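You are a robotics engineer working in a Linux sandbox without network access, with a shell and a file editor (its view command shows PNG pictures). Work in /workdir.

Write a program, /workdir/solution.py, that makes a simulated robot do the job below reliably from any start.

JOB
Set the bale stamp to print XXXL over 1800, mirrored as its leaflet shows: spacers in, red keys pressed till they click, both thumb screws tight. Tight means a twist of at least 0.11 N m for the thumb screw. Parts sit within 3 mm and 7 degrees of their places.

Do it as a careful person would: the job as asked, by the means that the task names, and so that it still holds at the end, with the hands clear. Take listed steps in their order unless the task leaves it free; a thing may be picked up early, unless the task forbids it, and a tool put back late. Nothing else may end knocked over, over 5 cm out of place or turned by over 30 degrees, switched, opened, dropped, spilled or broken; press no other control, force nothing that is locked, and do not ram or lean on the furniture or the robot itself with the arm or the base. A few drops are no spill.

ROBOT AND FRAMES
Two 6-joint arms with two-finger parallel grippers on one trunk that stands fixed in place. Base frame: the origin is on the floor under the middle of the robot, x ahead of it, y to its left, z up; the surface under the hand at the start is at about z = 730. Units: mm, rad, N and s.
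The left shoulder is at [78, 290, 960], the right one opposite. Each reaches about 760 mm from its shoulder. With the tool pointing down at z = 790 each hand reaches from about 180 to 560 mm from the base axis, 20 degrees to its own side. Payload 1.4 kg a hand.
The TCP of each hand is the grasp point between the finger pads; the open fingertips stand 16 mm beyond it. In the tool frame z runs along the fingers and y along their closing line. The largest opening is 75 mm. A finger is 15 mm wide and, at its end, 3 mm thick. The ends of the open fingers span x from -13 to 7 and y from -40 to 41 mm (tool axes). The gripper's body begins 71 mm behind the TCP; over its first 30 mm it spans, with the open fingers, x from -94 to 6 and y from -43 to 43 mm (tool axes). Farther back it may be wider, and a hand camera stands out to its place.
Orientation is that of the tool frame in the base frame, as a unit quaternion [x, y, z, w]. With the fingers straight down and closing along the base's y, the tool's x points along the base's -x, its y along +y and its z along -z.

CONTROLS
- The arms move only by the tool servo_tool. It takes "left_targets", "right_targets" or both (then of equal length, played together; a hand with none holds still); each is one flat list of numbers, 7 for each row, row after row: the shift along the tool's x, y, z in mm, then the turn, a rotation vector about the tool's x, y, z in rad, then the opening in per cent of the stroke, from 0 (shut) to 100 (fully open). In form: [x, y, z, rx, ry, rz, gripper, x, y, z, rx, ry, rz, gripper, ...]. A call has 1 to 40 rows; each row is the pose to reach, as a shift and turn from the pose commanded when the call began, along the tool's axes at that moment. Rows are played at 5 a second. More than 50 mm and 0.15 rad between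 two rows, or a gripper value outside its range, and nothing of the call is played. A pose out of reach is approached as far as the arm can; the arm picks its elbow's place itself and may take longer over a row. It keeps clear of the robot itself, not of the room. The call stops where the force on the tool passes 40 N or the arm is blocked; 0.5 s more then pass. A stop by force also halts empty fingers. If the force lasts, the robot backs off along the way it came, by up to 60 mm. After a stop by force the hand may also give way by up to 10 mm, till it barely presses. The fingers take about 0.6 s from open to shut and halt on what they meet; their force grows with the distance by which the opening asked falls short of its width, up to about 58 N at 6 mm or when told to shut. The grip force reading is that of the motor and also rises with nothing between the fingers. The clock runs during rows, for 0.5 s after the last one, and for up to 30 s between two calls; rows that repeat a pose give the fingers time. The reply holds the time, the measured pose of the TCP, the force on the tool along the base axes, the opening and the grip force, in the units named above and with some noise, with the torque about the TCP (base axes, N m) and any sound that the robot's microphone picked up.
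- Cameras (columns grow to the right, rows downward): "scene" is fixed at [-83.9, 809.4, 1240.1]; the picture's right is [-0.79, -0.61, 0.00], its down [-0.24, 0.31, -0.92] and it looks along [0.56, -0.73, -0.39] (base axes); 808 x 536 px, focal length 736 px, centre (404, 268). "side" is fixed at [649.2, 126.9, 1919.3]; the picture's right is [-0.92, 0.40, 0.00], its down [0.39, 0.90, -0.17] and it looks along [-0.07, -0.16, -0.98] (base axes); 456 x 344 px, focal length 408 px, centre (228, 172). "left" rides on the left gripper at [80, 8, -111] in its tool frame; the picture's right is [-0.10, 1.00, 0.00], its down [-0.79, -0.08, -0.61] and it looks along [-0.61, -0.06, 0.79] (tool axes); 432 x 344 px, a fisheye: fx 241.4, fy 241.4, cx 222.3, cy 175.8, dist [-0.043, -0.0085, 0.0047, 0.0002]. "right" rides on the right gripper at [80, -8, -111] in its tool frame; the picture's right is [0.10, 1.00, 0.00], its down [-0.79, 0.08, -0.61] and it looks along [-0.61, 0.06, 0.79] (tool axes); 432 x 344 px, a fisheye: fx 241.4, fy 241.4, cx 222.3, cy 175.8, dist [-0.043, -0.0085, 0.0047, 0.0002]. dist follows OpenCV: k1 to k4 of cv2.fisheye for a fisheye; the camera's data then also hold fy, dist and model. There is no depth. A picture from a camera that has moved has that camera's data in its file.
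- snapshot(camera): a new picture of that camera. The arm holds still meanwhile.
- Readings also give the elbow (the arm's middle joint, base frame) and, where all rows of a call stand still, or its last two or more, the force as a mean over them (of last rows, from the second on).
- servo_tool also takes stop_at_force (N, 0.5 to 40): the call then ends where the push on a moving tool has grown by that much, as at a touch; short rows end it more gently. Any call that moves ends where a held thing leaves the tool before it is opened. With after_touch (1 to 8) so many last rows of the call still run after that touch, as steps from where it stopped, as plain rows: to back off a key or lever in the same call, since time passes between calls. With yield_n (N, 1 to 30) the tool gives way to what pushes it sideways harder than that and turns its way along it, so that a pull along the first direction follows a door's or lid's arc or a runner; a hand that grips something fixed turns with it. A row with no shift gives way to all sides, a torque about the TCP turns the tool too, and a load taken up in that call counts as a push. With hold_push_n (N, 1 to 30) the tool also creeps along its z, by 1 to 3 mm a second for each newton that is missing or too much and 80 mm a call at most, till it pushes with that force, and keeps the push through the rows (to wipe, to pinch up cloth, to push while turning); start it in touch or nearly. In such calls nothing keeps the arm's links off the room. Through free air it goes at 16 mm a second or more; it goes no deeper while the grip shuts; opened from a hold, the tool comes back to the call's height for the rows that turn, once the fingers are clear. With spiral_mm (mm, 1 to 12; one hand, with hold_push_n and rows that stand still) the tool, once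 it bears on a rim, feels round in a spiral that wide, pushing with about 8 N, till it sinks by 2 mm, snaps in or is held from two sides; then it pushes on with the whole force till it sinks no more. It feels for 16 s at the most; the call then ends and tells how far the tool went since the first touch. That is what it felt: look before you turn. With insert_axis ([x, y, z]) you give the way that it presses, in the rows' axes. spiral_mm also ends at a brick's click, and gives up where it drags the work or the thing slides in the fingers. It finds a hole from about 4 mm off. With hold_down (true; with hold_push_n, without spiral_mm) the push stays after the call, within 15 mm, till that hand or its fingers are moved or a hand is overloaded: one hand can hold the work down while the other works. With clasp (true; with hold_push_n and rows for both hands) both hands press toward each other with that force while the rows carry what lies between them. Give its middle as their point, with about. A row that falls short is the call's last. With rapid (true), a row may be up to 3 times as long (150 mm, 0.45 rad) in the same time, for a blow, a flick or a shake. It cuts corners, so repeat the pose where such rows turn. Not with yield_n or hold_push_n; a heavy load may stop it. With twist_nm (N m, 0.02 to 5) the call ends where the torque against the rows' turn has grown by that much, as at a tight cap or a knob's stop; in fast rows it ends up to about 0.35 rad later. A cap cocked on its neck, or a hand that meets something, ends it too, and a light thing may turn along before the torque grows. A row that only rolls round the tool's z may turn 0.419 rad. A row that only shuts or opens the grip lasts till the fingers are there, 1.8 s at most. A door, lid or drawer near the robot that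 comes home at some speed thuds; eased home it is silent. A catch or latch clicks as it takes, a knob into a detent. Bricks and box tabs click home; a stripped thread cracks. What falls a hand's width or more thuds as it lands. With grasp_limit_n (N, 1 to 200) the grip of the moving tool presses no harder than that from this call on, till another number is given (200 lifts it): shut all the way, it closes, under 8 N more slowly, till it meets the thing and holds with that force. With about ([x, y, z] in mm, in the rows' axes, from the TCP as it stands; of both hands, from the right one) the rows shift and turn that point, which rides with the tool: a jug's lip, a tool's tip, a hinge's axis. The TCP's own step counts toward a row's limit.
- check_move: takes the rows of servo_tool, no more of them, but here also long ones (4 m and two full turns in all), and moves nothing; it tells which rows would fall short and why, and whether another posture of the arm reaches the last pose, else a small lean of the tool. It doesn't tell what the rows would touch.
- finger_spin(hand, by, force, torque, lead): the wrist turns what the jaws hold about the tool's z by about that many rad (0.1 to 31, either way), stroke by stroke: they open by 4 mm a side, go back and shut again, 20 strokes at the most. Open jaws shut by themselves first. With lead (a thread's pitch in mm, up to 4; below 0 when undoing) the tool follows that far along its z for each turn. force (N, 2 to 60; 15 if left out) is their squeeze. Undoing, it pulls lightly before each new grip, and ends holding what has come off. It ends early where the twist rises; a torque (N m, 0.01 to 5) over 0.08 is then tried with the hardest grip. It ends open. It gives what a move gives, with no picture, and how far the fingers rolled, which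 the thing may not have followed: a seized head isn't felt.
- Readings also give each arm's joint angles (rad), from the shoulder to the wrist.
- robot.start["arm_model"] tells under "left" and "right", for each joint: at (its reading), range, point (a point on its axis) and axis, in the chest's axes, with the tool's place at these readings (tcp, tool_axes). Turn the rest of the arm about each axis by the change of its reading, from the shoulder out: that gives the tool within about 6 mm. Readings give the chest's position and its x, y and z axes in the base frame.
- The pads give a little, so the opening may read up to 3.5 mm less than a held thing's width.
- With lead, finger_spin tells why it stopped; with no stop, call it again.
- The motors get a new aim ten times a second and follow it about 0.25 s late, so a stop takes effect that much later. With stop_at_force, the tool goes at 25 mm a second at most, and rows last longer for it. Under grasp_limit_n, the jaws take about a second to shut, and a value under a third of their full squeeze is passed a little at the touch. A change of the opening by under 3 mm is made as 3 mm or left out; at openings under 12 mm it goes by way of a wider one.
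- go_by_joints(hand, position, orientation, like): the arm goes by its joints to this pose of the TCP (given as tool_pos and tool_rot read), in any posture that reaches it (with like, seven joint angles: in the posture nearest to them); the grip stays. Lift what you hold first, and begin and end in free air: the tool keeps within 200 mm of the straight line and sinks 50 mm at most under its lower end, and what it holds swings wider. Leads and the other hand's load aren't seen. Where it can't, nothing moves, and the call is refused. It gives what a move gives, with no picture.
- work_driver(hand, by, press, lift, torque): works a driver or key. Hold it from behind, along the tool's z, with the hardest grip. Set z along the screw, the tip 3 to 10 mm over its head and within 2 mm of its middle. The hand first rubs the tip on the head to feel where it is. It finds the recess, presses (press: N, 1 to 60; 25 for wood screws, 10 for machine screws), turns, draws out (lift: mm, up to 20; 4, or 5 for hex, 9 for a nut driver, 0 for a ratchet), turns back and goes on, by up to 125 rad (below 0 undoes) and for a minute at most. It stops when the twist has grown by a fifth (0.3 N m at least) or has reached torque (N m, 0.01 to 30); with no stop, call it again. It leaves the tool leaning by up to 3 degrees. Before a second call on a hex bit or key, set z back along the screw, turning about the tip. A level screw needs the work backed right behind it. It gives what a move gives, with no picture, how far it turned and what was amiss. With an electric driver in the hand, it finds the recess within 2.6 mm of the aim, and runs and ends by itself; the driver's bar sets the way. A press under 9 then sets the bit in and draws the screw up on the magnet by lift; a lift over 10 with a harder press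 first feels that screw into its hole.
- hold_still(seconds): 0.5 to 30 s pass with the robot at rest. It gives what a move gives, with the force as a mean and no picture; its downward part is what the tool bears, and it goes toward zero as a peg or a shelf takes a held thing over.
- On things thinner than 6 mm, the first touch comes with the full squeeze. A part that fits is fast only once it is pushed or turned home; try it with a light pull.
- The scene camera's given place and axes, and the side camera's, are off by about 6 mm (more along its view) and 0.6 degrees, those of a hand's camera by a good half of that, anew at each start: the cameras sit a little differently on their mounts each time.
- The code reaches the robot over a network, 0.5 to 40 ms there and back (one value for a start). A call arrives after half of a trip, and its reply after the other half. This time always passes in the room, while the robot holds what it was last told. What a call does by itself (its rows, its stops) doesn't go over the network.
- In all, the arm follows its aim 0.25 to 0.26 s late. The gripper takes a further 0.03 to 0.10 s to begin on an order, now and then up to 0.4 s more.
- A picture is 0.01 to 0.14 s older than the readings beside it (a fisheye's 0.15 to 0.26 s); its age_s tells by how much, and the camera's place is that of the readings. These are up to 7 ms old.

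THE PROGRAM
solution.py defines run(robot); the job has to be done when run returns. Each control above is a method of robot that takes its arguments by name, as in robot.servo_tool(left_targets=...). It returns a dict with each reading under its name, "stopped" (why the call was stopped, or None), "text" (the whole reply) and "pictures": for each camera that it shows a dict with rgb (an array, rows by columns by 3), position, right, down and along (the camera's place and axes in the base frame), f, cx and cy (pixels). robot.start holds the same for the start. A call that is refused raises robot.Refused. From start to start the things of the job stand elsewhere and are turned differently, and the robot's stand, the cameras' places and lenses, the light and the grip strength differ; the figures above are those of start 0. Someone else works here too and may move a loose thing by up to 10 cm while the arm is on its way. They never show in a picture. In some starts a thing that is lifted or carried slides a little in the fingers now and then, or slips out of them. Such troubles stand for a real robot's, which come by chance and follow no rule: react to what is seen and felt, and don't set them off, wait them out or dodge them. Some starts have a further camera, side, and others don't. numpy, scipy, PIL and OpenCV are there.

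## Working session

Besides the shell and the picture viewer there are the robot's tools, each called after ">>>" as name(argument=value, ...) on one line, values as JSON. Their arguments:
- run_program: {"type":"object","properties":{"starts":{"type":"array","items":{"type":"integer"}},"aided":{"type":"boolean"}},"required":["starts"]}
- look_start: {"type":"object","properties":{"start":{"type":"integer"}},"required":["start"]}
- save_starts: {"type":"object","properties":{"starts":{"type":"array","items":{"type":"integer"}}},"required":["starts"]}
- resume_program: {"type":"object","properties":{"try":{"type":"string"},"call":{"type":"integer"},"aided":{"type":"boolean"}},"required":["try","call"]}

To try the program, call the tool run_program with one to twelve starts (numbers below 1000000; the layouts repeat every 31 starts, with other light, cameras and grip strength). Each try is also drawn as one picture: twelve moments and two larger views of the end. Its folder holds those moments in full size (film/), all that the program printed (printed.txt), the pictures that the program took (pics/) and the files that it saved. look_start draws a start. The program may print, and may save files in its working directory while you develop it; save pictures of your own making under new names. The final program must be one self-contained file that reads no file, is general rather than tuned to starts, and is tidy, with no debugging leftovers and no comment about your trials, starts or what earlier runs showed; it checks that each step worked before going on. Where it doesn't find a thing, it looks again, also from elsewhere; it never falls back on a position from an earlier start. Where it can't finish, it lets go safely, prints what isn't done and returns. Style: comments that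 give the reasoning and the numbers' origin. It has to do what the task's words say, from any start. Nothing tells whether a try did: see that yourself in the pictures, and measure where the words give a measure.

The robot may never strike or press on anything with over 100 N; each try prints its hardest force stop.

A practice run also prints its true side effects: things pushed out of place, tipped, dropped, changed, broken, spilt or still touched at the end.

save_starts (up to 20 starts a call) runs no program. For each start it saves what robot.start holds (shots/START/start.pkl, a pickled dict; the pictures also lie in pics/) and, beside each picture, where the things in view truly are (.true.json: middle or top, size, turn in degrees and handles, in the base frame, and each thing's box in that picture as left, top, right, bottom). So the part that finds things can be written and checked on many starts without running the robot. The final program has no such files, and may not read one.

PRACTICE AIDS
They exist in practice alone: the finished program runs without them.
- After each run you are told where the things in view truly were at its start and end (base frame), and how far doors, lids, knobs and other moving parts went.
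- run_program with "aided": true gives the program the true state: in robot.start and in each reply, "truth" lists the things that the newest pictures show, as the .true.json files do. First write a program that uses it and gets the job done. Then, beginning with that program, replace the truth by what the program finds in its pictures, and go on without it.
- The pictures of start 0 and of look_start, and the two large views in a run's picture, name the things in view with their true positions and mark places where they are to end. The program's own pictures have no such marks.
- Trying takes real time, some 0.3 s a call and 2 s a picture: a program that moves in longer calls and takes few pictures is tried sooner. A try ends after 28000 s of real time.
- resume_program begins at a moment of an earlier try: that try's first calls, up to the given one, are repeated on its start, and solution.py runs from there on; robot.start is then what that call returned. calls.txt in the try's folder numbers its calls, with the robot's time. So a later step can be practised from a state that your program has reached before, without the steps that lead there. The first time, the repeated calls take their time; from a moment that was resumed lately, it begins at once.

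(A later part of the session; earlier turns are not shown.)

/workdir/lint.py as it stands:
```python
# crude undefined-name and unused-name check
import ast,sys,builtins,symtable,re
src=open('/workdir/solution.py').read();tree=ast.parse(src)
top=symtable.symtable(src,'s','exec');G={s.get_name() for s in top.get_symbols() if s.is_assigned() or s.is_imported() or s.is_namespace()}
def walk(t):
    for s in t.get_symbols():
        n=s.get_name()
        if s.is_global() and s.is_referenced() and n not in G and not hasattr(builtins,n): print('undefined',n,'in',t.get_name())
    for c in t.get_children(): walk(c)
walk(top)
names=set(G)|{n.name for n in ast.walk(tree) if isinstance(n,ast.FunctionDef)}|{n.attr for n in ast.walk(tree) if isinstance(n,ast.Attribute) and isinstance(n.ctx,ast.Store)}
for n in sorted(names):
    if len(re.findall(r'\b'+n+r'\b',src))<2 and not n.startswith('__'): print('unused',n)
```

View /workdir/v/a.png

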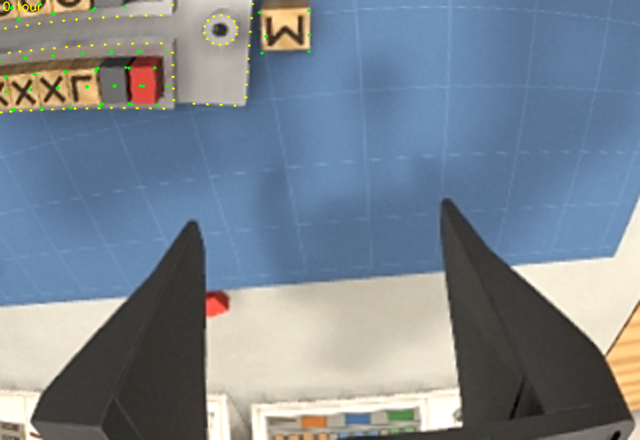

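```bash
cd /workdir && ls && wc -l src/*.py && cat fin.sh && cat mk.sh
```

```text
__pycache__
boards.pkl
cal20.pkl
cal22.pkl
dev.py
dry.py
e1.py
ed.py
fin.sh
fit0.pkl
fit0.py
fit1.py
fit2.py
glyphs.pkl
inhand.py
kin0.py
lg.sh
lint.py
lv.py
mk.sh
mont.py
noughts.pkl
noughts2.pkl
np.pkl
out.txt
ov.py
pics
plansim.py
resurvey.py
rows.py
runs
screws.pkl
shots
solution.py
src
src_022b
src_026
src_027
st.py
start0
t1.py
t10.py
t11.py
t12.py
t13.py
t14.py
t15.py
t16.py
t17.py
t18.py
t19.py
t2.py
t20.py
t21.py
t22.py
t23.py
t24.py
t25.py
t26.py
t27.py
t28.py
t29.py
t3.py
t30.py
t31.py
t32.py
t33.py
t34.py
t35.py
t36.py
t37.py
t38.py
t39.py
t4.py
t40.py
t41.py
t42.py
t43.py
t44.py
t45.py
t46.py
t47.py
t48.py
t49.py
t5.py
t50.py
t51.py
t6.py
t7.py
t8.py
t9.py
tb.sh
tr.py
tru.py
v
   193 src/a_geom.py
   208 src/b_view.py
    82 src/c_hand.py
   156 src/d_bench.py
   390 src/e_parts.py
   229 src/f_arm.py
    70 src/g_room.py
   354 src/h_bench.py
   224 src/i_plan.py
    83 src/j_drag.py
   465 src/k_job.py
    22 src/x2.py
    17 src/x3.py
    18 src/x4.py
    18 src/x5.py
    11 src/x6.py
    13 src/x7.py
    84 src/x_base.py
    99 src/x_dev.py
     1 src/y.py
  2737 total
#!/bin/bash
# the self-contained build
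cd /workdir; cat src/[a-w]_*.py | grep -v '# DEV$' | sed -e :a -e '/^\n*$/{$d;N;ba' -e '}' > solution.py
python -m py_compile solution.py && python lint.py; grep -nE '\b(say|rep|traceback|DEV)\b' solution.py; wc solution.py
#!/bin/bash
# builds solution.py from the library and an experiment
cd /workdir; cat src/[a-w]_*.py "$@" > solution.py
```

```bash
cd /workdir && grep -n "^def \|^class \|^    def " src/[a-k]_*.py | sed 's/src\///' | cut -c1-150
```

```text
a_geom.py:32:def rx(a):
a_geom.py:37:def ry(a):
a_geom.py:42:def rz(a):
a_geom.py:47:def from_rotvec(v):
a_geom.py:51:def to_rotvec(R):
a_geom.py:55:def pose(position=(0, 0, 0), R=None):
a_geom.py:63:def apply(T, points):
a_geom.py:67:def shifted(T, by):
a_geom.py:71:def raised(poses, by):
a_geom.py:75:def nudged(T, x):
a_geom.py:80:def slid(T, x):
a_geom.py:85:def gap(A, B):
a_geom.py:90:def yaw_of(T):
a_geom.py:94:def wrapped(angle, period=2 * np.pi):
a_geom.py:98:def unit(v):
a_geom.py:105:def ray_box(origin, rays, T, size):
a_geom.py:114:def box_distance(points, T, size):
a_geom.py:120:def slopes(function, x):
a_geom.py:125:def solve(residual, x, steps=4, robust=1.5):
a_geom.py:154:def forward(hand, q):
a_geom.py:169:def inverse(hand, T):
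b_view.py:8:def blurred(image, sigma):
b_view.py:12:def ramp(value, none, full):
b_view.py:17:def materials(rgb, burnt):
b_view.py:43:def grown(mask, pixels):
b_view.py:49:def sample(image, pixels, order=cv2.INTER_LINEAR):
b_view.py:60:class View:
b_view.py:63:    def __init__(self, picture):
b_view.py:91:    def project(self, points, C=None):
b_view.py:98:    def rays(self, pixels):
b_view.py:104:    def outline(self, points, C=None):
b_view.py:109:    def sees(self, points, boxes=()):
b_view.py:118:def cut(corners, piece, closed=True, trim=0.0):
b_view.py:129:def rectangle(x0, x1, y0, y1, z):
b_view.py:133:def circle(centre, radius, count):
b_view.py:138:class Matches:
b_view.py:148:    def __init__(self, view, C, pieces, image, kind, reach, full, noise, masked=True):
b_view.py:174:    def errors(self, C):
b_view.py:178:    def residual(self, C):
b_view.py:181:    def support(self, C, within=0.7):
b_view.py:186:def consensus(errors, weight, count, tolerance, tries=150):
c_hand.py:22:def finger_section(row, opening, side):
c_hand.py:27:def gripper_mask(view, mount, opening):
c_hand.py:38:def match_fingers(hand, views):
c_hand.py:54:def hand_points(hand, opening, spare):
c_hand.py:73:def camera_room(hand, T, q):
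d_bench.py:36:def level_points(xs, ys, z=0.0):
d_bench.py:41:def on_board(points, inset=0.0):
d_bench.py:45:def holder_boxes(holder):
d_bench.py:49:def find_board(views):
d_bench.py:69:def seek_board(robot):
d_bench.py:77:def fit_camera(view, spread, holder, holder_mm, boxes):
d_bench.py:92:    def holder_at(x):
d_bench.py:95:    def cameras(x):
d_bench.py:99:    def search(x, reach):
d_bench.py:130:def find_holder(views):
e_parts.py:14:class Shape:
e_parts.py:18:    def __init__(self, material, size, prisms):
e_parts.py:39:def block(material, width, height, relief=0.0):
e_parts.py:54:def likeness(view, shape, poses, boxes):
e_parts.py:92:def rating(views, shape, poses, boxes):
e_parts.py:103:def evolve(rate, poses, sigma, spreads=(1, 1, 0.6, 0.35, 0.2, 0.1), brood=120):
e_parts.py:116:def resting(shape, R, place, level):
e_parts.py:121:def settled(shape, T):
e_parts.py:147:class Part:
e_parts.py:148:    def __init__(self, kind, T, score):
e_parts.py:157:    def shape(self):
e_parts.py:161:    def place(self):
e_parts.py:165:    def box(self):
e_parts.py:169:    def foot(self):
e_parts.py:172:    def refitted(self, views, boxes, sigma=SLIDING):
e_parts.py:176:    def weigh(self, likelihoods):
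e_parts.py:185:def shares(views, points, boxes):
e_parts.py:198:def find_blobs(views, boxes, holder):
e_parts.py:219:def best_views(views, place, boxes, count=5):
e_parts.py:224:def fit_blob(views, rests, place, levels, boxes):
e_parts.py:237:def fit_leaning(views, material, place, boxes, solids):
e_parts.py:240:    def rate(shape, poses):
e_parts.py:265:def sign_template(kind):
e_parts.py:280:def read_face(views, face, boxes):
e_parts.py:305:def face_poses(part):
e_parts.py:311:def read_sign(part, level, views, boxes):
e_parts.py:339:def guess_sign(part, level, faces):
e_parts.py:349:def nought_upright(view, T):
e_parts.py:369:def off_board(place):
e_parts.py:374:def guess_top(part):
e_parts.py:383:def gauge_top(part, line, width):
f_arm.py:5:class Trouble(Exception):
f_arm.py:9:def tool_pose(position, heading, tilt=0.0):
f_arm.py:30:class Arm:
f_arm.py:31:    def __init__(self, robot, hand, board):
f_arm.py:48:    def base(self, errors):
f_arm.py:53:    def offsets(q, errors):
f_arm.py:58:    def tool_at(self, q, errors=None):
f_arm.py:62:    def mount(self, errors=None):
f_arm.py:65:    def camera_at(self, q, errors):
f_arm.py:69:    def tool(self):
f_arm.py:72:    def expected_camera(self, q):
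f_arm.py:78:    def learn(self, view):
f_arm.py:96:    def joints_for(self, T):
f_arm.py:101:    def ease(self, T):
f_arm.py:115:    def read(self, reply):
f_arm.py:122:    def latched(self):
f_arm.py:126:    def synchronise(self):
f_arm.py:139:    def play(self, joints, opening=None, **options):
f_arm.py:171:    def line(self, A, B, step=25.0):
f_arm.py:177:    def swing(self, A, B):
f_arm.py:194:    def move(self, T, step=25.0, **options):
f_arm.py:199:    def land(self, T, height=12.0, way=None, free=True, **options):
f_arm.py:214:    def glide(self, poses, **options):
f_arm.py:222:    def relax(self):
f_arm.py:226:    def grip(self, opening, rows=3, **options):
g_room.py:12:class HeightMap:
g_room.py:13:    def __init__(self, z=None):
g_room.py:16:    def copy(self):
g_room.py:20:    def cells(points):
g_room.py:23:    def add(self, T, size):
g_room.py:31:    def at(self, points):
g_room.py:35:    def headroom(self, poses, points):
g_room.py:43:def clutter(views, boxes):
h_bench.py:17:class Bench:
h_bench.py:20:    def __init__(self, robot, board):
h_bench.py:33:    def lying(self, *without):
h_bench.py:37:    def slabs(self):
h_bench.py:40:    def boxes(self, *without, holder=True):
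h_bench.py:45:    def obstacles(self, *without, holder=True):
h_bench.py:51:    def bare_heights(self):
h_bench.py:56:    def way(self, arm, T):
h_bench.py:72:    def park(self, arm):
h_bench.py:77:    def go(self, arm, T, **options):
h_bench.py:92:    def locate(self, view, holder_mm):
h_bench.py:105:    def put_holder(self, holder):
h_bench.py:111:    def look(self, arm, holder_mm=2.0):
h_bench.py:132:    def look_from(self, arm, T):
h_bench.py:138:    def viewpoint(self, target, rate, distances, aside=(0.0, -0.6, 0.6), arms=None):
h_bench.py:161:    def close_up(self, target, direction, heading=None):
h_bench.py:170:    def tour(self):
h_bench.py:194:    def survey(self):
h_bench.py:232:    def map_clutter(self, views):
h_bench.py:235:    def visit(self, place, views, visited):
h_bench.py:243:    def after(self, part):
h_bench.py:249:    def forget(self, lost):
h_bench.py:255:    def distrust(self, part):
h_bench.py:260:    def missing(self, material):
h_bench.py:263:    def on_holder(self, place):
h_bench.py:266:    def vacant(self, place, margin=4):
h_bench.py:269:    def unexplained(self, views):
h_bench.py:278:    def find_parts(self, views, visited):
h_bench.py:289:    def still_there(self, part, views):
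h_bench.py:302:    def explain(self, views, material, place):
h_bench.py:327:    def study(self, part, views):
i_plan.py:21:def pinching(point, heading, tilt):
i_plan.py:30:def awkwardness(arm, poses):
i_plan.py:37:def twins(kind):
i_plan.py:43:def grips(arms, part, heights):
i_plan.py:88:def overhang(kind, tools):
i_plan.py:98:def setting_costs(arm, slot, tools, heights):
i_plan.py:117:def parking_costs(arms, heights, keep_off):
i_plan.py:131:def costs_to_go(arms, kind, slot, parking, heights):
i_plan.py:154:def slant_cost(angle):
i_plan.py:159:def plan_transfer(arms, part, slot, heights, keep_off=None):
i_plan.py:183:def best_detour(arms, part, options, spots, parking, to_go, heights, best):
i_plan.py:186:    def put_down(a, t, skew, j):
i_plan.py:207:def between_pads(part, held, width):
i_plan.py:220:def squared(held):
j_drag.py:13:def longest_run(usable):
j_drag.py:19:def holder_costs(arms, holders):
j_drag.py:36:def plan_drag(arms, holder, fixed, movable):
j_drag.py:43:    def room(part):
j_drag.py:69:def drag_grip(arms, way, heights):
k_job.py:5:def seats():
k_job.py:30:class Job(Bench):
k_job.py:31:    def __init__(self, robot, board):
k_job.py:36:    def slot(self, seat):
k_job.py:39:    def seated(self, seat):
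k_job.py:42:    def loose(self):
k_job.py:45:    def undone(self):
k_job.py:50:    def step(self):
k_job.py:68:    def fill(self, seat):
k_job.py:96:    def put_aside(self, part, boxes, holder=None):
k_job.py:108:    def bring_holder(self):
k_job.py:124:    def drag(self, way):
k_job.py:148:    def check_holder(self, view):
k_job.py:156:    def close_on(self, arm, tool):
k_job.py:167:    def let_go(self, arm, opening):
k_job.py:174:    def transfer(self, transfer, part, seat=None, turn=None):
k_job.py:192:    def take(self, part, grip):
k_job.py:213:    def carry(self, arm, T):
k_job.py:226:    def put_down(self, arm, goal):
k_job.py:238:    def release(self, arm):
k_job.py:251:    def unload(self, arm):
k_job.py:259:    def set_block(self, arm, goal, seat):
k_job.py:306:    def check_block(self, part, views):
k_job.py:311:    def over_holder(self, place):
k_job.py:314:    def stands(self, part, views):
k_job.py:329:    def proofread(self, seats):
k_job.py:336:    def press_home(self, arm, goal):
k_job.py:356:    def set_screw(self, arm, goal, seat):
k_job.py:380:    def tighten(self, screw):
k_job.py:434:    def recover(self):
k_job.py:443:def run(robot):
```

```bash
cd /workdir && cat src/i_plan.py && sed -n 90,135p src/f_arm.py
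```

```text
# ======================================================================================
# Planning the grips. A part goes into the holder in one transfer if some grip suits both
# ends. Otherwise it is put down on the way: to turn it, to pass it to the other hand, or
# to roll it onto another face by picking it up at one tilt and putting it down at another.
# ======================================================================================

PINCH = np.array([1.0, 0.0, 11.5])  # the middle of the pads' last 10 mm, in the tool frame
# Beyond these tilts the fingers' heel, or the camera, is lower than the fingertips.
TILTS = np.array([-36, -25, -12, 0, 12, 25, 38, 50, 54]) * DEG
SETTING_HEIGHT = WALL_TOP - PLATE_TOP + 1.5  # fingertips this far up a block clear the walls
HOVER = 40.0  # from this high over a grip, the camera sees the part between the fingers
OFF_MIDDLE = (0, -3, 3.5, -6, 6.5)  # how far ahead of a part's middle the pads may pinch it
QUARTER_TURNED = np.array([[np.argmax((TURNS * (rz(-k * np.pi / 2) @ R)).sum((1, 2))) for R in TURNS]
                           for k in range(4)])

Slot = collections.namedtuple("Slot", "kind T")
Grip = collections.namedtuple("Grip", "cost arm tool opening width")
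Transfer = collections.namedtuple("Transfer", "cost grip goal final")  # goal: the part's pose


def pinching(point, heading, tilt):
    """The tool's pose with its pinch over the point and its fingertips down to the point's level."""
    dip = 5 * np.cos(tilt) + 6 * abs(np.sin(tilt))
    return tool_pose(point + dip * UP, heading, tilt) @ pose(-PINCH)


PINCHINGS = np.array([[pinching(np.zeros(3), heading, tilt) for tilt in TILTS] for heading in HEADINGS])


def awkwardness(arm, poses):
    """The cost of working at each pose, in transfers; infinite if it or its approach is out of reach."""
    ease = np.minimum(arm.ease(poses), arm.ease(raised(poses, 50)))
    strain = np.interp(ease, (0, 0.1, 0.25), (0.7, 0.18, 0), left=np.inf)
    return strain + 0.6 * (1 + poses[..., 2, 2])


def twins(kind):
    """The turns about its z that leave a part of that kind looking the same."""
    count = {"L": 1, "1": 1, "wide": 4, "narrow": 4, "screw": len(HEADINGS)}.get(kind, 2)
    return np.array([pose(R=rz(2 * np.pi * k / count)) for k in range(count)])


def grips(arms, part, heights):
    """All the ways to take hold of the part that are in reach and touch nothing else."""
    shape, R = part.shape, part.T[:3, :3]
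    body = apply(part.T, shape.corners[:24])  # all of a block, or the head of a screw
    middle, foot = body.mean(0), apply(part.T, shape.corners)[:, 2].min()
    if not shape.round:
        axis = R[:, np.argmin(np.abs(R[2]))]
        skews = np.abs(wrapped(HEADINGS, np.pi / 2))
    elif abs(R[2, 2]) < 0.95:
        axis, skews = R[:, 2], np.abs(wrapped(HEADINGS, np.pi)) * 3
    else:
        axis, skews = R[:, 0], 0 * HEADINGS
    tools, costs = [], []
    for height, ahead in itertools.product((1.5, 2.5, 5, 8, SETTING_HEIGHT, 15, 19), OFF_MIDDLE):
        bite = body[:, 2].max() - foot - height
        if bite > 2.4:
            tool = pose([*middle[:2], foot + height], rz(np.arctan2(axis[1], axis[0]))) @ PINCHINGS
            tool[..., :3, 3] += ahead * np.cross(tool[..., :3, 1], UP)
            off_middle = norm(tool[..., :3, :] @ np.r_[PINCH, 1] - middle, axis=-1)
            # A grip on two corners holds too, but the part may twist in it: a last resort.
            cost = off_middle / (8 if shape.round else 40) + (0.9 * (skews > 0.1) + skews)[:, None]
            # Tilted far forward, the fingers reach down with a corner only, which may miss a round head.
            cost += 2 * ramp(bite - 2 * shape.round * ramp(TILTS, 0, 50 * DEG), 6, 4) + 0.2 * (height < 2)
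            tools.append(tool[skews < 0.8].reshape(-1, 4, 4))
            costs.append(cost[skews < 0.8].ravel())
    tools, costs = np.vstack(tools), np.concatenate(costs)
    # Where the slab would hide the part from the hovering camera, it has to be gripped blind.
    sight = np.linspace(middle + 10 * UP, raised(tools, HOVER)[:, :3] @ MOUNT["left"][:, 3], 12)[3:]
    costs += (heights.at(sight) > sight[..., 2]).any(0)
    widths = np.round(np.ptp(tools[:, :3, 1] @ body.T, axis=1))
    found = []
    for arm, width in itertools.product(arms, np.unique(widths)):
        cost = costs + awkwardness(arm, tools)
        for T in arm.failures:  # what did not work is tried in another way next time
            cost += ramp(norm((tools - T)[:, :3] * [30, 30, 30, 1], axis=(1, 2)), 40, 10)
        left = np.nonzero((widths == width) & np.isfinite(cost))[0]
        # The shutting fingers should not catch a neighbour as well.
        cost[left] += 2 * (heights.headroom(tools[left], hand_points(arm.hand, width - 6, 0)) < 0)
        for play, spare, risk in ((5, 4, 0), (4, 1.5, 0.2), (2.2, 0.3, 0.7)):
            clear = heights.headroom(tools[left], hand_points(arm.hand, width + 2 * play, spare)) > 1
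            found += [Grip(cost[i] + risk, arm, tools[i], width + 2 * play, width) for i in left[clear]]
            left = left[~clear]
    return found


def overhang(kind, tools):
    """How far short of its neighbour in the row a block stops because the fingers get there
    first, for the tool's poses in the block's frame. All blocks are about 22 mm high."""
    width, _, height = SHAPES[kind].size
    edges = np.array([(x, 0, z, 1) for z in np.arange(TIP_Z, -10, -1.0)
                      for x in (6.8, np.interp(-z, -FINGER[:, 0], FINGER[:, 1]))]).T
    below = tools[..., 2, :] @ edges < 22 - height / 2
    return np.where(below, tools[..., 0, :] @ edges - width / 2, 0).max(-1).clip(0)


def setting_costs(arm, slot, tools, heights):
    """The cost of setting a part into its slot with the tool at each of the poses."""
    cost, own = awkwardness(arm, tools), inv(slot.T) @ tools
    # Pressed down, the soft wrist buckles and the fingertips stray away from under it.
    stray = own[..., :2, :3] @ unit(WRIST_TO_TCP)
    if slot.kind == "screw":
        cost[np.abs(own[..., 2, 1]) > 0.05] = np.inf
        cost += 0.5 * norm(stray, axis=-1)
    else:
        # The pads must hold a block by its depth: that lines it up with the channel.
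        cost[np.abs(own[..., 1, 1]) < 0.998] = np.inf
        cost += 0.7 * np.maximum(-stray[..., 0], 0)  # toward the rest of the row it does no harm
        cost += (0.5 if slot.kind == "key" else 0.05) * overhang(slot.kind, own)
    usable = np.isfinite(cost)
    room = heights.headroom(tools[usable], hand_points(arm.hand, 32, 1.5))
    cost[usable] += np.where(room > 0.7, (0.4 if slot.kind == "key" else 0.1) * ramp(room, 3.5, 1), np.inf)
    return cost


def parking_costs(arms, heights, keep_off):
    """Free spots on the board, and the cost of each grip there, by arm, spot, heading and tilt."""
    spots = level_points(np.arange(-280, 281, 35), np.arange(-125, 126, 25)).reshape(-1, 3)
    around = spots[:, None] + np.vstack([circle((0, 0, 0), r, 20) for r in (0, 10, 20, 30)])
    spots = spots[np.maximum(heights.at(around), keep_off.at(around)).max(1) < 1]
    tools = np.array([pose(spot + 8 * UP) @ PINCHINGS for spot in spots])
    costs = np.array([awkwardness(arm, tools) for arm in arms])
    for arm, cost in zip(arms, costs):
        usable = np.isfinite(cost)
        clear = heights.headroom(tools[usable], hand_points(arm.hand, 34, 5)) > 2
        cost[usable] += np.where(clear, 0, np.inf)
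    return spots, costs


def costs_to_go(arms, kind, slot, parking, heights):
    """What it still costs to set a part that is put down, by spot, the hand's heading, and
    the part's turn (one of TURNS) relative to that heading. Found by value iteration."""
    shape = SHAPES[kind]
    upright, axis_across = TURNS[:, 2, 2] == 1, TURNS[:, 1, 2] != 0
    held = np.full((len(arms), len(TILTS), len(TURNS)), np.inf)
    for (a, arm), j, ahead in itertools.product(enumerate(arms), np.nonzero(upright)[0], OFF_MIDDLE):
        own = pose(R=TURNS[j].T) @ pose([ahead, 0, 15 - shape.size[2] / 2]) @ PINCHINGS[0]
        tools = (slot.T @ twins(kind))[:, None] @ own
        held[a, :, j] = np.minimum(held[a, :, j], setting_costs(arm, slot, tools, heights).min(0))
    for _ in range(5):
        pick = (parking[..., None] + held[:, None, None]).min((0, 3)) + 9 * shape.round * axis_across
        to_go = 1 + np.min([np.roll(pick, -6 * k, 1)[..., QUARTER_TURNED[k]] for k in range(4)], 0)
        if shape.round:
            to_go[..., upright] += 1.5  # a screw that is stood on its tip may topple
        put = (parking[..., None] + to_go[:, :, None]).min((1, 2))
        for t, u, quarter in itertools.product(range(len(TILTS)), range(len(TILTS)), (-1, 0, 1)):
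            rolled = [np.argmax((TURNS * (ry(quarter * np.pi / 2) @ R)).sum((1, 2))) for R in TURNS]
            slant = slant_cost(TILTS[t] - TILTS[u] - quarter * np.pi / 2)
            held[:, t] = np.minimum(held[:, t], put[:, u, rolled] + slant)
    return np.minimum(to_go, 9)


def slant_cost(angle):
    """The cost of letting go of a part at a slant; from up to 20 degrees it drops onto its face."""
    return np.where(np.abs(angle) < 20 * DEG, 0.5 * (angle / (20 * DEG)) ** 2, np.inf)


def plan_transfer(arms, part, slot, heights, keep_off=None):
    """The best next transfer of the part toward its slot, or None if it cannot be gripped.

    With a keep_off map the part is only to be put aside, somewhere off that map's heights."""
    options, best = grips(arms, part, heights), Transfer(np.inf, None, None, False)
    goals = slot.T @ twins(part.kind)
    for arm in arms if keep_off is None else []:
        own = [grip for grip in options if grip.arm is arm]
        if own:
            tools = goals[:, None] @ (inv(part.T) @ [grip.tool for grip in own])
            cost = setting_costs(arm, slot, tools, heights) + [grip.cost for grip in own]
            k, i = np.unravel_index(cost.argmin(), cost.shape)
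            if cost[k, i] < best.cost:
                best = Transfer(cost[k, i], own[i], goals[k], True)
    if options and best.cost > 1.2:
        spots, parking = parking_costs(arms, heights, keep_off or heights)
        to_go = costs_to_go(arms, part.kind, slot, parking, heights)
        # Near spots are better, but coming back to one may mean going round in circles.
        again = sum(norm(spots - stop, axis=1) < 30 for stop in part.stops)
        to_go += (norm(spots - part.place, axis=1) / 2000 + 0.3 * again)[:, None, None]
        best = best_detour(arms, part, options, spots, parking, to_go, heights, best)
    return best if best.grip else None


def best_detour(arms, part, options, spots, parking, to_go, heights, best):
    """The transfer to a parking spot that beats the best one so far, else that one."""
    @functools.cache
    def put_down(a, t, skew, j):
        cost = parking[a, :, :, t] + np.roll(to_go[..., j], -skew, 1)
        return cost.min(), *np.unravel_index(cost.argmin(), cost.shape)

    skewed = np.array([rz(skew * HEADINGS[1]) @ TURNS for skew in range(6)])
    for grip in sorted(options, key=lambda grip: grip.cost):
        held = inv(grip.tool) @ part.T
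        if part.shape.round:
            held = squared(held)
        for t in range(len(TILTS)) if grip.cost + to_go.min() < best.cost else []:
            traces = (skewed * (PINCHINGS[0, t] @ held)[:3, :3]).sum((2, 3))
            skew, j = np.unravel_index(traces.argmax(), traces.shape)
            cost, s, h = put_down(arms.index(grip.arm), t, skew, j)
            cost += grip.cost + slant_cost(np.arccos(min((traces.max() - 1) / 2, 1)))
            if cost < best.cost:
                goal = resting(part.shape, (PINCHINGS[h, t] @ held)[:3, :3], spots[s], 0)
                if heights.headroom(goal @ inv(held), hand_points(grip.arm.hand, grip.opening, 2)) > 1.5:
                    best = Transfer(cost, grip, goal @ inv(held) @ inv(grip.tool) @ part.T, False)
    return best


def between_pads(part, held, width):
    """The part's pose in the hand once the pads have centred it and squared it up, from its
    pose before and the width that they hold; None if the part cannot be that wide."""
    held, size = pose(held[:3, 3] * [1, 0, 1], held[:3, :3]), part.shape.size
    leeway = 3.8 if part.kind in STAND_INS else 1.5
    faces = [k for k in range(3) if abs(held[1, k]) > 0.55 and abs(size[k] - width) < leeway]
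    if faces and not part.shape.round:
        normal = max((held[:3, k] * np.sign(held[1, k]) for k in faces), key=lambda normal: normal[1])
        axis = np.cross(normal, [0, 1, 0])
        return nudged(held, np.r_[0, 0, 0, unit(axis) * np.arcsin(norm(axis))])
    return held if abs(np.ptp(apply(held, part.shape.corners[:24])[:, 1]) - width) < 3 else None


def squared(held):
    """A round part's pose in the hand, spun so that its y lies along the closing line."""
    return held @ pose(R=rz(np.arctan2(-held[1, 0], held[1, 1])))


        if len(sightings) < 8:
            self.errors, _ = solve(residual, self.errors, 2, robust=100)
        self.errors, information = solve(residual, self.errors, 2, robust=4)
        self.doubt = inv(information + np.eye(21))
        self.local = view.C @ inv(self.camera_at(view.q, self.errors))

    def joints_for(self, T):
        """The readings at which the tool truly is at T."""
        q = inverse(self.hand, inv(self.local @ self.base(self.errors)) @ T)
        return q - self.offsets(q - self.offsets(q, self.errors), self.errors)

    def ease(self, T):
        """How far (rad) poses keep the joints from their ends; below 0 they are out of reach.

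        Within 0.3 rad of a straight elbow the arm no longer follows small steps.
        """
        T = inv(self.base(self.errors)) @ T
        q = inverse(self.hand, T)
        read = q - (self.errors * ERROR_SIGMA)[6:12]
        return np.min([np.minimum(read - JOINT_LOW, JOINT_HIGH - read).min(-1) - 0.07,
                       np.minimum(q[..., 2], read[..., 2]) - ELBOW_STRAIGHT - 0.3,
                       camera_room(self.hand, T, q) / 100], 0)

    # ---- Moving ----

    def read(self, reply):
        self.reply = reply
        self.q = np.delete(reply[f"{self.hand}_joint angles"], 2)
        self.width = reply[f"{self.hand}_gripper_width"]
        self.sounds += str(reply.get("heard") or "")

    @property
    def latched(self):
        """Whether a catch has snapped in since sounds was cleared, and not popped out again."""
        return self.sounds.rfind("snap") > self.sounds.rfind("pop")

    def synchronise(self):
        """Makes the commanded pose known exactly, as the rows count from it. In free air only."""
        aim = forward(self.hand, self.q)
        try:
            self.read(self.robot.go_by_joints(
                hand=self.hand, position=aim[:3, 3].tolist(),
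                orientation=Rotation.from_matrix(aim[:3, :3]).as_quat().tolist(),
                like=np.insert(self.q, 2, 0).tolist()))
        except self.robot.Refused:
            say("REFUSED", traceback.format_exc()[-200:])  # DEV
```

```bash
cd /workdir && cat src/k_job.py
```

```text
# ======================================================================================
# The job
# ======================================================================================

def seats():
    """Each part's kind and pose in the holder, in the leaflet's order: the upper row's types,
    the lower row's, the spacers, the keys and the screws."""
    blocks = []
    for row, y in zip(ROWS, ROW_Y):
        x = CHANNEL_HALF[0]
        for kind in row:
            width, _, height = SHAPES[kind].size
            if kind == "key":
                x = width - CHANNEL_HALF[0]
            blocks.append(Slot(kind, pose([x - width / 2, y, PLATE_TOP + height / 2])))
            x -= width
    blocks.sort(key=lambda slot: {"spacer": 1, "key": 2}.get(slot.kind, 0))
    return blocks + [Slot("screw", pose([x, 0, SCREW_ENTERED])) for x in BOSS_X]


SEATS = seats()
BEFORE = [None, 0, 1, 2, None, 4, 5, 6, 3, 7, 8, 9]  # the seat of each block's neighbour toward the handle
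LOCKED_BY = {10: range(0, 4), 11: range(4, 8)}  # the seats of the types that each key locks in
SLACK = 2.0  # a closed-up row ends this far short of its key
PAD_GIVE = 1.2  # the opening reads this much less than a held block's width
COCKED = 24.2  # a screw's head reads 23.1 to 23.8 mm when it sits square between the pads
LEVER = np.array([1, 1, 1, 0, 0, 100])  # turns a gap between the holder's poses into mm at its ends


class Job(Bench):
    def __init__(self, robot, board):
        super().__init__(robot, board)
        self.drags_left, self.brought = 3, None  # the holder's pose when it had been brought near
        self.misfits = collections.Counter()

    def slot(self, seat):
        return Slot(SEATS[seat].kind, self.holder @ SEATS[seat].T)

    def seated(self, seat):
        return next((part for part in self.parts if part.seat == seat), None)

    def loose(self):
        return [part for part in self.parts if part.seat is None and part.kind not in BYSTANDERS]

    def undone(self):
        """The seats that are empty, or whose screw is not tight yet."""
        return [seat for seat, (kind, _) in enumerate(SEATS)
                if not self.seated(seat) or (kind == "screw" and not self.seated(seat).fast)]

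    def step(self):
        """Does the next thing that the state of the bench calls for."""
        if self.stale:
            self.recover()
            return self.survey()
        if self.drags_left == 0 and norm(gap(self.brought, self.holder) * LEVER) > 40:
            self.drags_left = 2
        # Strays come off the holder: the uppermost first, and a row from its open end.
        for part in sorted(self.loose(), key=lambda part: part.place @ (self.holder[:3, 0] - 3 * UP)):
            if self.on_holder(part.place) and self.put_aside(part, holder_boxes(self.holder)):
                return None
        if self.drags_left:
            return self.bring_holder()
        seat = self.undone()[0]
        return self.tighten(self.seated(seat)) if self.seated(seat) else self.fill(seat)

    # ---- Choosing what to move ----

    def fill(self, seat):
        """Makes one transfer toward filling the seat."""
        slot = self.slot(seat)
        parts = [part for part in self.loose() if part.kind == slot.kind]
        if not parts and slot.kind in TYPE_WIDTH:
            parts = [part for part in self.loose() if part.kind in STAND_INS]
        if not parts:
            alike = [part for part in self.parts
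                     if part.seat is None and part.shape.material == SHAPES[slot.kind].material]
            for rank, part in enumerate(sorted(alike, key=BY_SCORE)):  # one of them may have been misread
                (self.distrust if rank < 3 else self.forget)(part)
            raise Trouble(f"no loose {slot.kind} was found")
        plans = []
        for part in parts:
            heights = self.obstacles(part)
            transfer = plan_transfer(self.arms, part, slot, heights, heights if part.doubtful else None)
            plans += [(transfer, part)] if transfer else []
        if plans:
            transfer, part = min(plans, key=lambda plan: plan[0].cost)
            if transfer.final and seat in LOCKED_BY:
                self.proofread(LOCKED_BY[seat])
            return self.transfer(transfer, part, seat, inv(slot.T) @ transfer.goal)
        for other in sorted(self.loose(), key=lambda other: norm(other.place - parts[0].place))[1:4]:
            if norm(other.place - parts[0].place) < 90 and self.put_aside(other, [(parts[0].T, (120, 120, 120))]):
                return None
        self.distrust(parts[0])
        raise Trouble(f"the {slot.kind} cannot be gripped where it lies")

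    def put_aside(self, part, boxes, holder=None):
        """Moves a part out of the boxes, if it can be gripped, to where it is handy for later."""
        keep_off = HeightMap()
        for box in boxes:
            keep_off.add(*box)
        seat = next((seat for seat in SEATS if seat.kind == part.kind), SEATS[0])
        slot = Slot(seat.kind, (self.holder if holder is None else holder) @ seat.T)
        transfer = plan_transfer(self.arms, part, slot, self.obstacles(part), keep_off)
        if transfer:
            self.transfer(transfer, part)
        return transfer is not None

    def bring_holder(self):
        fixed = [part for part in self.parts if part.kind in BYSTANDERS]
        way, in_the_way = plan_drag(self.arms, self.holder, fixed, self.loose())
        say("drag", gap(way[0], way[-1]), [p.kind for p in in_the_way])  # DEV
        self.brought = self.holder
        if len(way) == 1:
            self.drags_left = 0
        elif not in_the_way:
            self.drag(way)
        elif not any(self.put_aside(part, [box for T in way for box in holder_boxes(T)[:2]], way[-1])
                     for part in in_the_way):
            self.drags_left -= 1
            raise Trouble("the holder's way cannot be cleared")

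    # ---- Handling ----

    def drag(self, way):
        """Slides the holder over the board through the poses of the way."""
        aboard = [part for part in self.parts if part.seat is not None]
        _, arm, tool, opening, width = drag_grip(self.arms, way, self.obstacles(*aboard, holder=False))
        self.drags_left -= 1
        if arm is None:
            raise Trouble("the holder cannot be gripped")
        self.go(arm, raised(self.holder @ tool, HOVER), opening=opening)
        self.check_holder(self.look(arm))
        if abs(self.close_on(arm, self.holder @ tool) - width) > 3:
            raise Trouble("the fingers did not close on the holder")
        tool = inv(self.holder) @ arm.tool
        # The holder's friction bends the soft arm, so that it trails by 7 to 20 mm.
        way = [self.holder, *way[1:], shifted(way[-1], 10 * unit(gap(way[0], way[-1])[:3]))]
        arm.glide([nudged(A, gap(A, B) * k / 5) @ tool for A, B in zip(way, way[1:]) for k in range(1, 6)])
        rep(arm, "dragged")  # DEV
        arm.glide([arm.tool] * 2)  # takes the strain off, so that the hand does not spring on
        self.put_holder(slid(self.holder, gap(self.holder, arm.tool @ inv(tool))[[0, 1, 5]]))
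        self.let_go(arm, opening)
        self.check_holder(self.look(arm, 6))
        self.brought = self.holder
        if norm(gap(self.holder, way[-2]) * LEVER) < 15:
            self.drags_left = 0

    def check_holder(self, view):
        """Makes sure that the view has found the holder, by a wider search if need be."""
        if view.holder_share < 0.5:
            self.locate(view, 10)
        if view.holder_share <= HOLDER_FOUND:
            raise Trouble("the holder is not where it was")
        return view

    def close_on(self, arm, tool):
        """Comes down to the tool pose and shuts the fingers. Returns the width that they hold,
        or 0 if they came down on something."""
        if self.stale:
            raise Trouble("a part has been moved")
        if arm.land(tool, 28, free=False)[2] > 4.5 or not arm.exact:
            return 0.0
        arm.grip(0, 5)
        rep(arm, "shut")  # DEV
        return arm.width + PAD_GIVE

    def let_go(self, arm, opening):
        """Opens the fingers and rises to where the camera sees what they have left."""
        arm.relax()
        arm.part = None
        arm.grip(opening, 4)
        self.go(arm, raised(arm.tool, HOVER))

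    def transfer(self, transfer, part, seat=None, turn=None):
        """Carries out a transfer; a final one ends in the seat, with that turn about its z."""
        arm = transfer.grip.arm
        say("transfer", part.kind, part.place, part.T[:3, 2], arm.hand, "%.2f" % transfer.cost, transfer.final, "tilt %.0f" % (-np.arcsin(transfer.grip.tool[2, 0]) / DEG), transfer.goal[:3, 3], transfer.goal[:3, 2])  # DEV
        arm.failures.append(transfer.grip.tool)  # until the transfer has worked
        if not self.take(part, transfer.grip):
            self.unload(arm)
        elif not transfer.final:
            self.put_down(arm, transfer.goal)
        elif part.kind == "screw" and arm.width > COCKED:
            self.release(arm)  # it would not stand in its hole, so it is gripped anew
            return
        elif part.kind == "screw":
            self.set_screw(arm, SEATS[seat].T @ turn, seat)
        else:
            self.set_block(arm, SEATS[seat].T @ turn, seat)
        arm.failures.pop()

    def take(self, part, grip):
        """Looks at the part from just above the grip, and grips it where it then is. Returns
        whether it is held as planned."""
        arm, planned = grip.arm, inv(grip.tool) @ part.T
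        self.go(arm, raised(grip.tool, HOVER), opening=grip.opening)
        view = self.look(arm)
        hidden = any(ray_box(part.place, view.C[:3, 3] - part.place, *slab) < 1 for slab in self.slabs())
        T, score = (part.T, 1.0) if hidden else part.refitted([view], self.boxes(part))
        say("refit", gap(part.T, T), "%.2f" % score)  # DEV
        part.T = pose(T[:3, 3], part.T[:3, :3]) if part.shape.round and abs(T[2, 2]) > 0.95 else T
        there = score > min(GLIMPSED, 0.72 * part.score)  # less is asked of one that never showed well
        width = self.close_on(arm, part.T @ inv(planned)) if there else 0.0
        if part.kind in PLAIN:
            gauge_top(part, arm.tool[:3, 1], width)
        held = between_pads(part, inv(arm.tool) @ part.T, width)
        if held is None:
            self.distrust(part)
            raise Trouble(f"the {part.kind} could not be gripped as it was seen")
        arm.part, arm.held = part, held
        return norm(gap(planned, held)[3:]) < 8 * DEG

    def carry(self, arm, T):
        """Takes the held part to the pose T in free air. Returns a view, by which it also finds
        how the part has slid between the pads; that shows only across the line of sight."""
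        self.go(arm, T @ inv(arm.held))
        view = self.look(arm)
        across = unit(np.cross(arm.held[:3, 3] - arm.mount()[:3, 3], [0, 1, 0]))
        slides = np.arange(-7, 7.1, 0.25)
        poses = np.array([shifted(arm.held, slide * across) for slide in slides])
        scores = rating([view], arm.part.shape, arm.tool @ poses, []) - 0.012 * np.abs(slides)
        say("in hand [%.2f %.2f %.2f]" % (slides[scores.argmax()], scores[28], scores.max()))  # DEV
        arm.held = poses[scores.argmax()]
        return view

    def put_down(self, arm, goal):
        part = arm.part
        self.carry(arm, raised(goal, 30))
        off = arm.land(raised(goal, 0.7) @ inv(arm.held), 25, free=False)
        rep(arm, "down")  # DEV
        if off[2] > 7 and not self.stale:
            self.fixed.add(goal, (30, 30, 30))
            raise Trouble(f"the {part.kind} came down on something")
        part.T = settled(part.shape, arm.tool @ arm.held)
        part.stops.append(part.place)
        self.release(arm)

    def release(self, arm):
        """Lets go of a loose part and sees how it has come to rest; a screw may roll a little."""
        part = arm.part
        self.let_go(arm, arm.width + 14)
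        view = self.look(arm)
        T, part.score = part.refitted([view], self.boxes(part), SLIDING * (2.5 if part.shape.round else 1))
        say("put", gap(part.T, T), "%.2f" % part.score)  # DEV
        part.T = T
        if part.score < GLIMPSED:
            self.distrust(part)
            raise Trouble(f"the {part.kind} did not come to rest as it was put down")
        self.study(part, [view])

    def unload(self, arm):
        """Puts the held part down on a free spot nearby, as level as the hand can tilt it."""
        spots, costs = parking_costs([arm], self.obstacles(), HeightMap())
        slants = np.arccos(np.abs((PINCHINGS[0] @ arm.held)[:, 2, :3]).max(1).clip(0, 1))
        cost = costs[0] + norm(spots - arm.tool[:3, 3], axis=1)[:, None, None] / 1000 + 3 * slants
        s, h, t = np.unravel_index(cost.argmin(), cost.shape)
        self.put_down(arm, resting(arm.part.shape, (PINCHINGS[h, t] @ arm.held)[:3, :3], spots[s], 0))

    def set_block(self, arm, goal, seat):
        """Lowers the block short of its neighbour and slides it up to that, which also presses
        any gap in the row shut. A key has no such room in the channel, so it slides up while
        it is still over the wall; then it is pressed home in the same grip."""
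        part, depth = arm.part, WALL_TOP - PLATE_TOP
        is_key = part.kind == "key"
        short = 0 if BEFORE[seat] is None else min(overhang(part.kind, inv(arm.held)), 5)
        short, back, level = (-SLACK, -12, depth + 4) if is_key else (short, -7 + short / 5, 2)

        def at(x, z):
            return self.holder @ shifted(goal, [x - short, 0, z]) @ inv(arm.held)

        def off():
            return gap(goal, inv(self.holder) @ arm.tool @ arm.held)[:3] + [short, 0, 0]

        arm.sounds = ""
        for _ in range(3):
            self.check_holder(self.carry(arm, at(back, 29) @ arm.held))
            arm.land(at(back, level), 27 - level, free=False)
            rep(arm, "in %s" % off())  # DEV
            if off()[2] > level + 4.5:
                continue
            # Sideways the hand gives 3 mm a newton, so it is aimed beyond its place until the
            # readings, which lead it by the gears' play, are 1.5 mm past it.
            beyond = 3
            arm.glide([at(x, level) for x in np.linspace(back, beyond, 6)[1:]])
            while off()[0] < 1.5 and beyond < (12 if is_key else 6):
                beyond += 3
                arm.glide([at(beyond - 1.5, level), at(beyond, level)])
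            rep(arm, "slid %s %d %.1f" % (off(), beyond, short))  # DEV
            beyond = beyond if is_key else 1.5
            arm.glide([at(beyond, z) for z in np.arange(level - 1, -1.1, -2)])
            rep(arm, "down %s" % off())  # DEV
            if off()[2] < depth / 2 and (not is_key or self.press_home(arm, goal)):
                break
        else:
            self.misfits[seat] += 1
            if self.misfits[seat] % 2 == 0 and BEFORE[seat] is not None:
                self.distrust(self.seated(BEFORE[seat]))  # it is set anew, even if it looks right
            raise Trouble(f"the {part.kind} did not go home")
        part.T, part.seat, part.fast = self.holder @ goal, seat, is_key
        self.let_go(arm, 32)
        if is_key and not arm.latched:
            self.distrust(part)
            raise Trouble("a key has popped out again")
        self.check_block(part, [self.check_holder(self.look(arm))])

    def check_block(self, part, views):
        if not (part.fast or self.stands(part, views) or self.stands(part, self.over_holder(part.place))):
            self.distrust(part)
            raise Trouble(f"the {part.kind} does not stand in its channel")

    def over_holder(self, place):
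        return [self.check_holder(view) for view in self.close_up(place, UP)]

    def stands(self, part, views):
        """Whether the views show a block upright in its seat, or up to 8 mm short of it."""
        boxes = self.boxes(part)
        if part.kind in TYPE_WIDTH:
            faces = [self.slot(part.seat).T @ pose([x, 0, 12]) for x in (0, -5)]
            best = max(read_face(views, face, boxes)[0][part.kind, 0] for face in faces)
            say("stands", part.kind, "%.2f" % best)  # DEV
            return best > 0.6
        upright, *toppled = (rating(views, part.shape, np.array([
            resting(part.shape, self.holder[:3, :3] @ ry(-pitch * DEG), part.place + x * self.holder[:3, 0], PLATE_TOP + z)
            for x in np.arange(-16 if pitch else -8, 3, 0.5) for z in (0, 1.5)]), boxes).max()
            for pitch in (0, 45, 60, 75, 90))
        say("stands", part.kind, "%.2f %.2f" % (upright, max(toppled)))  # DEV
        return upright > max(max(toppled) - 0.09, 0.25)

    def proofread(self, seats):
        """Reads the types in those seats once more, from right above."""
        types = [self.seated(seat) for seat in seats]
        views = self.over_holder(np.mean([part.place for part in types], 0))
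        for part in types:
            self.check_block(part, views)

    def press_home(self, arm, goal):
        """Draws the held key back against the channel's end, as it latches only there, and
        presses it down. Each 3 mm of aim add about 4 N; the click comes at 12 to 20 N."""
        def at(x, z):
            return self.holder @ shifted(goal, [x, 0, z]) @ inv(arm.held)

        if not arm.latched:
            arm.glide([at(x, 0) for x in (2, 0, -1.5, -3)])
        for depth in range(3, 40, 3):
            if arm.latched or not arm.exact or arm.reply[f"{arm.hand}_contact_force"][2] > 30:
                break
            arm.play([arm.joints_for(at(-3, rest - depth)) + arm.lead for rest in (2, 1, 0, 0)])
        rep(arm, "press %d" % depth)  # DEV
        arm.relax()
        # It latches only with its top up, so each press in vain speaks for another face.
        if not arm.latched and (roll := arm.part.weigh([0.33, 1, 1, 1])):
            arm.held = arm.held @ ROLLS[roll]
            raise Trouble("a key does not latch this way up")
        return arm.latched

    def set_screw(self, arm, goal, seat):
        """Dabs the screw's tip on the boss until it sinks into the hole, by 3.3 mm to where the
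        thread begins. The head hides the tip, which is in doubt mostly along the pads."""
        screw = arm.part
        for dabs in ([(0, 0), (0, 0), (1.5, 0), (-1.5, 0), (0, 1.5), (0, -1.5)],
                     [(0, 0), (3, 0), (-3, 0), (1.5, 1.5), (-1.5, -1.5), (1.5, -1.5), (-1.5, 1.5), (0, 3), (0, -3)]):
            self.check_holder(self.carry(arm, raised(self.holder @ goal, 18)))
            tool = self.holder @ goal @ inv(arm.held)
            for ahead, aside in dabs:
                tried = shifted(tool, ahead * np.cross(tool[:3, 1], UP) + aside * tool[:3, 1] - 1.5 * UP)
                off = arm.land(tried, free=False)
                rep(arm, "screw in %s" % off)  # DEV
                # On the rim the tool not only stays higher; the soft wrist also buckles aside.
                if off[2] + max(norm(off[:2]) - 1, 0) < 3.3:
                    screw.T, screw.seat = self.holder @ goal, seat
                    self.let_go(arm, 38)
                    score = screw.refitted([self.look(arm)], self.boxes(screw), TUMBLING / 3)[1]
                    say("screw stands %.2f" % score)  # DEV
                    if score < GLIMPSED:
                        self.distrust(screw)
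                        raise Trouble("a screw did not stay in its hole")
                    return
        raise Trouble("a screw did not go into its hole")

    def tighten(self, screw):
        """Turns the screw in, stroke by stroke, until two strokes in a row show it tight."""
        def at(heading):
            return tool_pose(screw.place + HEAD_GRIP * UP, heading)

        tools, heights = np.array([at(heading) for heading in HEADINGS]), self.obstacles(screw)
        runs = [longest_run((arm.ease(tools) > 0.03) & (arm.ease(raised(tools, 30)) > 0)
                            & (heights.headroom(raised(tools, -6), hand_points(arm.hand, 38, 2)) > 0))
                for arm in self.arms]
        (first, count), arm = max(zip(runs, self.arms), key=lambda pair: pair[0][1])
        sweep = min((count - 1) // 2 * 2, 12) * HEADINGS[1]
        start = (first + (count - 1) / 2) * HEADINGS[1] + sweep / 2
        say("tighten", arm.hand, start / DEG, sweep / DEG)  # DEV
        if sweep <= 0:
            self.drags_left = 2
            raise Trouble("a screw is out of reach")
        self.go(arm, raised(at(start), 16), opening=38)
        turned, stops, origin = 0.0, 0, screw.place.copy()
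        while turned < 8 * 2 * np.pi and stops < 5:  # it takes 6 turns of 1 mm
            self.check_holder(self.look(arm))
            if turned and min(arm.ease(at(start)), arm.ease(at(start - sweep))) < -0.05:
                return  # the holder has crept away, and the strokes are planned anew
            arm.land(at(start), free=False)
            arm.grip(0, 4)
            if not 22 < arm.width < COCKED:
                break
            near_home = screw.place[2] < SCREW_HOME + 1.2
            angles = np.linspace(0, sweep, int(sweep / (0.06 if near_home else 0.13)) + 2)[1:]
            # The hand follows the thread, and leads the holder back if earlier strokes shifted it.
            drift = np.clip(origin - screw.place, -3, 3) * [1, 1, 0] / sweep - UP / (2 * np.pi)
            free = arm.glide([shifted(at(start - a), a * drift) for a in angles], twist_nm=0.25)
            stroke = sweep / 2 + wrapped(start - sweep / 2 - yaw_of(arm.tool) - np.pi)
            rep(arm, "stroke %.0f %s" % (stroke / DEG, (1e3 * (arm.q - arm.goal)).round()))  # DEV
            turned += stroke
            stops = 0 if free else 1 + stops * (stroke < 40 * DEG)
            screw.T[2, 3] = max(screw.place[2] - stroke / (2 * np.pi), SCREW_HOME)
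            if stops > 1 and near_home:
                say("tight after %.2f" % (turned / 2 / np.pi))  # DEV
                screw.fast = True
                self.let_go(arm, 38)
                self.check_holder(self.look(arm, 5))
                return
            arm.relax()
            arm.grip(38, 3)
            if free:
                back = [arm.joints_for(raised(at(start - a), 22)) for a in np.linspace(sweep, 0, int(sweep / 0.13) + 2)]
                arm.land(raised(at(start), 14), 8, way=back)
            else:
                self.go(arm, raised(at(start), 16))
        self.misfits[screw.seat] += 1
        if self.misfits[screw.seat] % 2 == 0:
            self.distrust(screw)  # its thread has not caught, so it is set anew
        raise Trouble("a screw did not get tight")

    def recover(self):
        """After a trouble: frees the hand, putting down what it holds."""
        arm = self.working
        if arm and arm.part:
            self.unload(arm)
        elif arm and arm.opening == 0 and arm.width > 3:
            self.let_go(arm, arm.width + 10)


def run(robot):
    # A spoilt picture can leave a fit without a solution; that counts as a trouble too.
    troubles = (Trouble, robot.Refused, ValueError, cv2.error)
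    board = seek_board(robot)
    if board is None:
        print("Nothing is done, as no camera shows the work board.")
        return
    job, patience = Job(robot, board), 15
    for _ in range(200):
        if not job.undone() or not patience:
            break
        try:
            job.step()
        except troubles as trouble:
            say("TROUBLE", trouble, "" if isinstance(trouble, Trouble) else traceback.format_exc())  # DEV
            print(f"Looking again, as {trouble}.")
            job.stale, patience = True, patience - 1
    for finish in (job.recover, job.recover, *(functools.partial(job.park, arm) for arm in job.arms)):
        with contextlib.suppress(*troubles):
            finish()
    say("undone", job.undone())  # DEV
    left = ", ".join(SEATS[seat].kind for seat in job.undone())
    print(f"Not done: {left}." if left else "The stamp is set, its keys have clicked and its screws are tight.")
```

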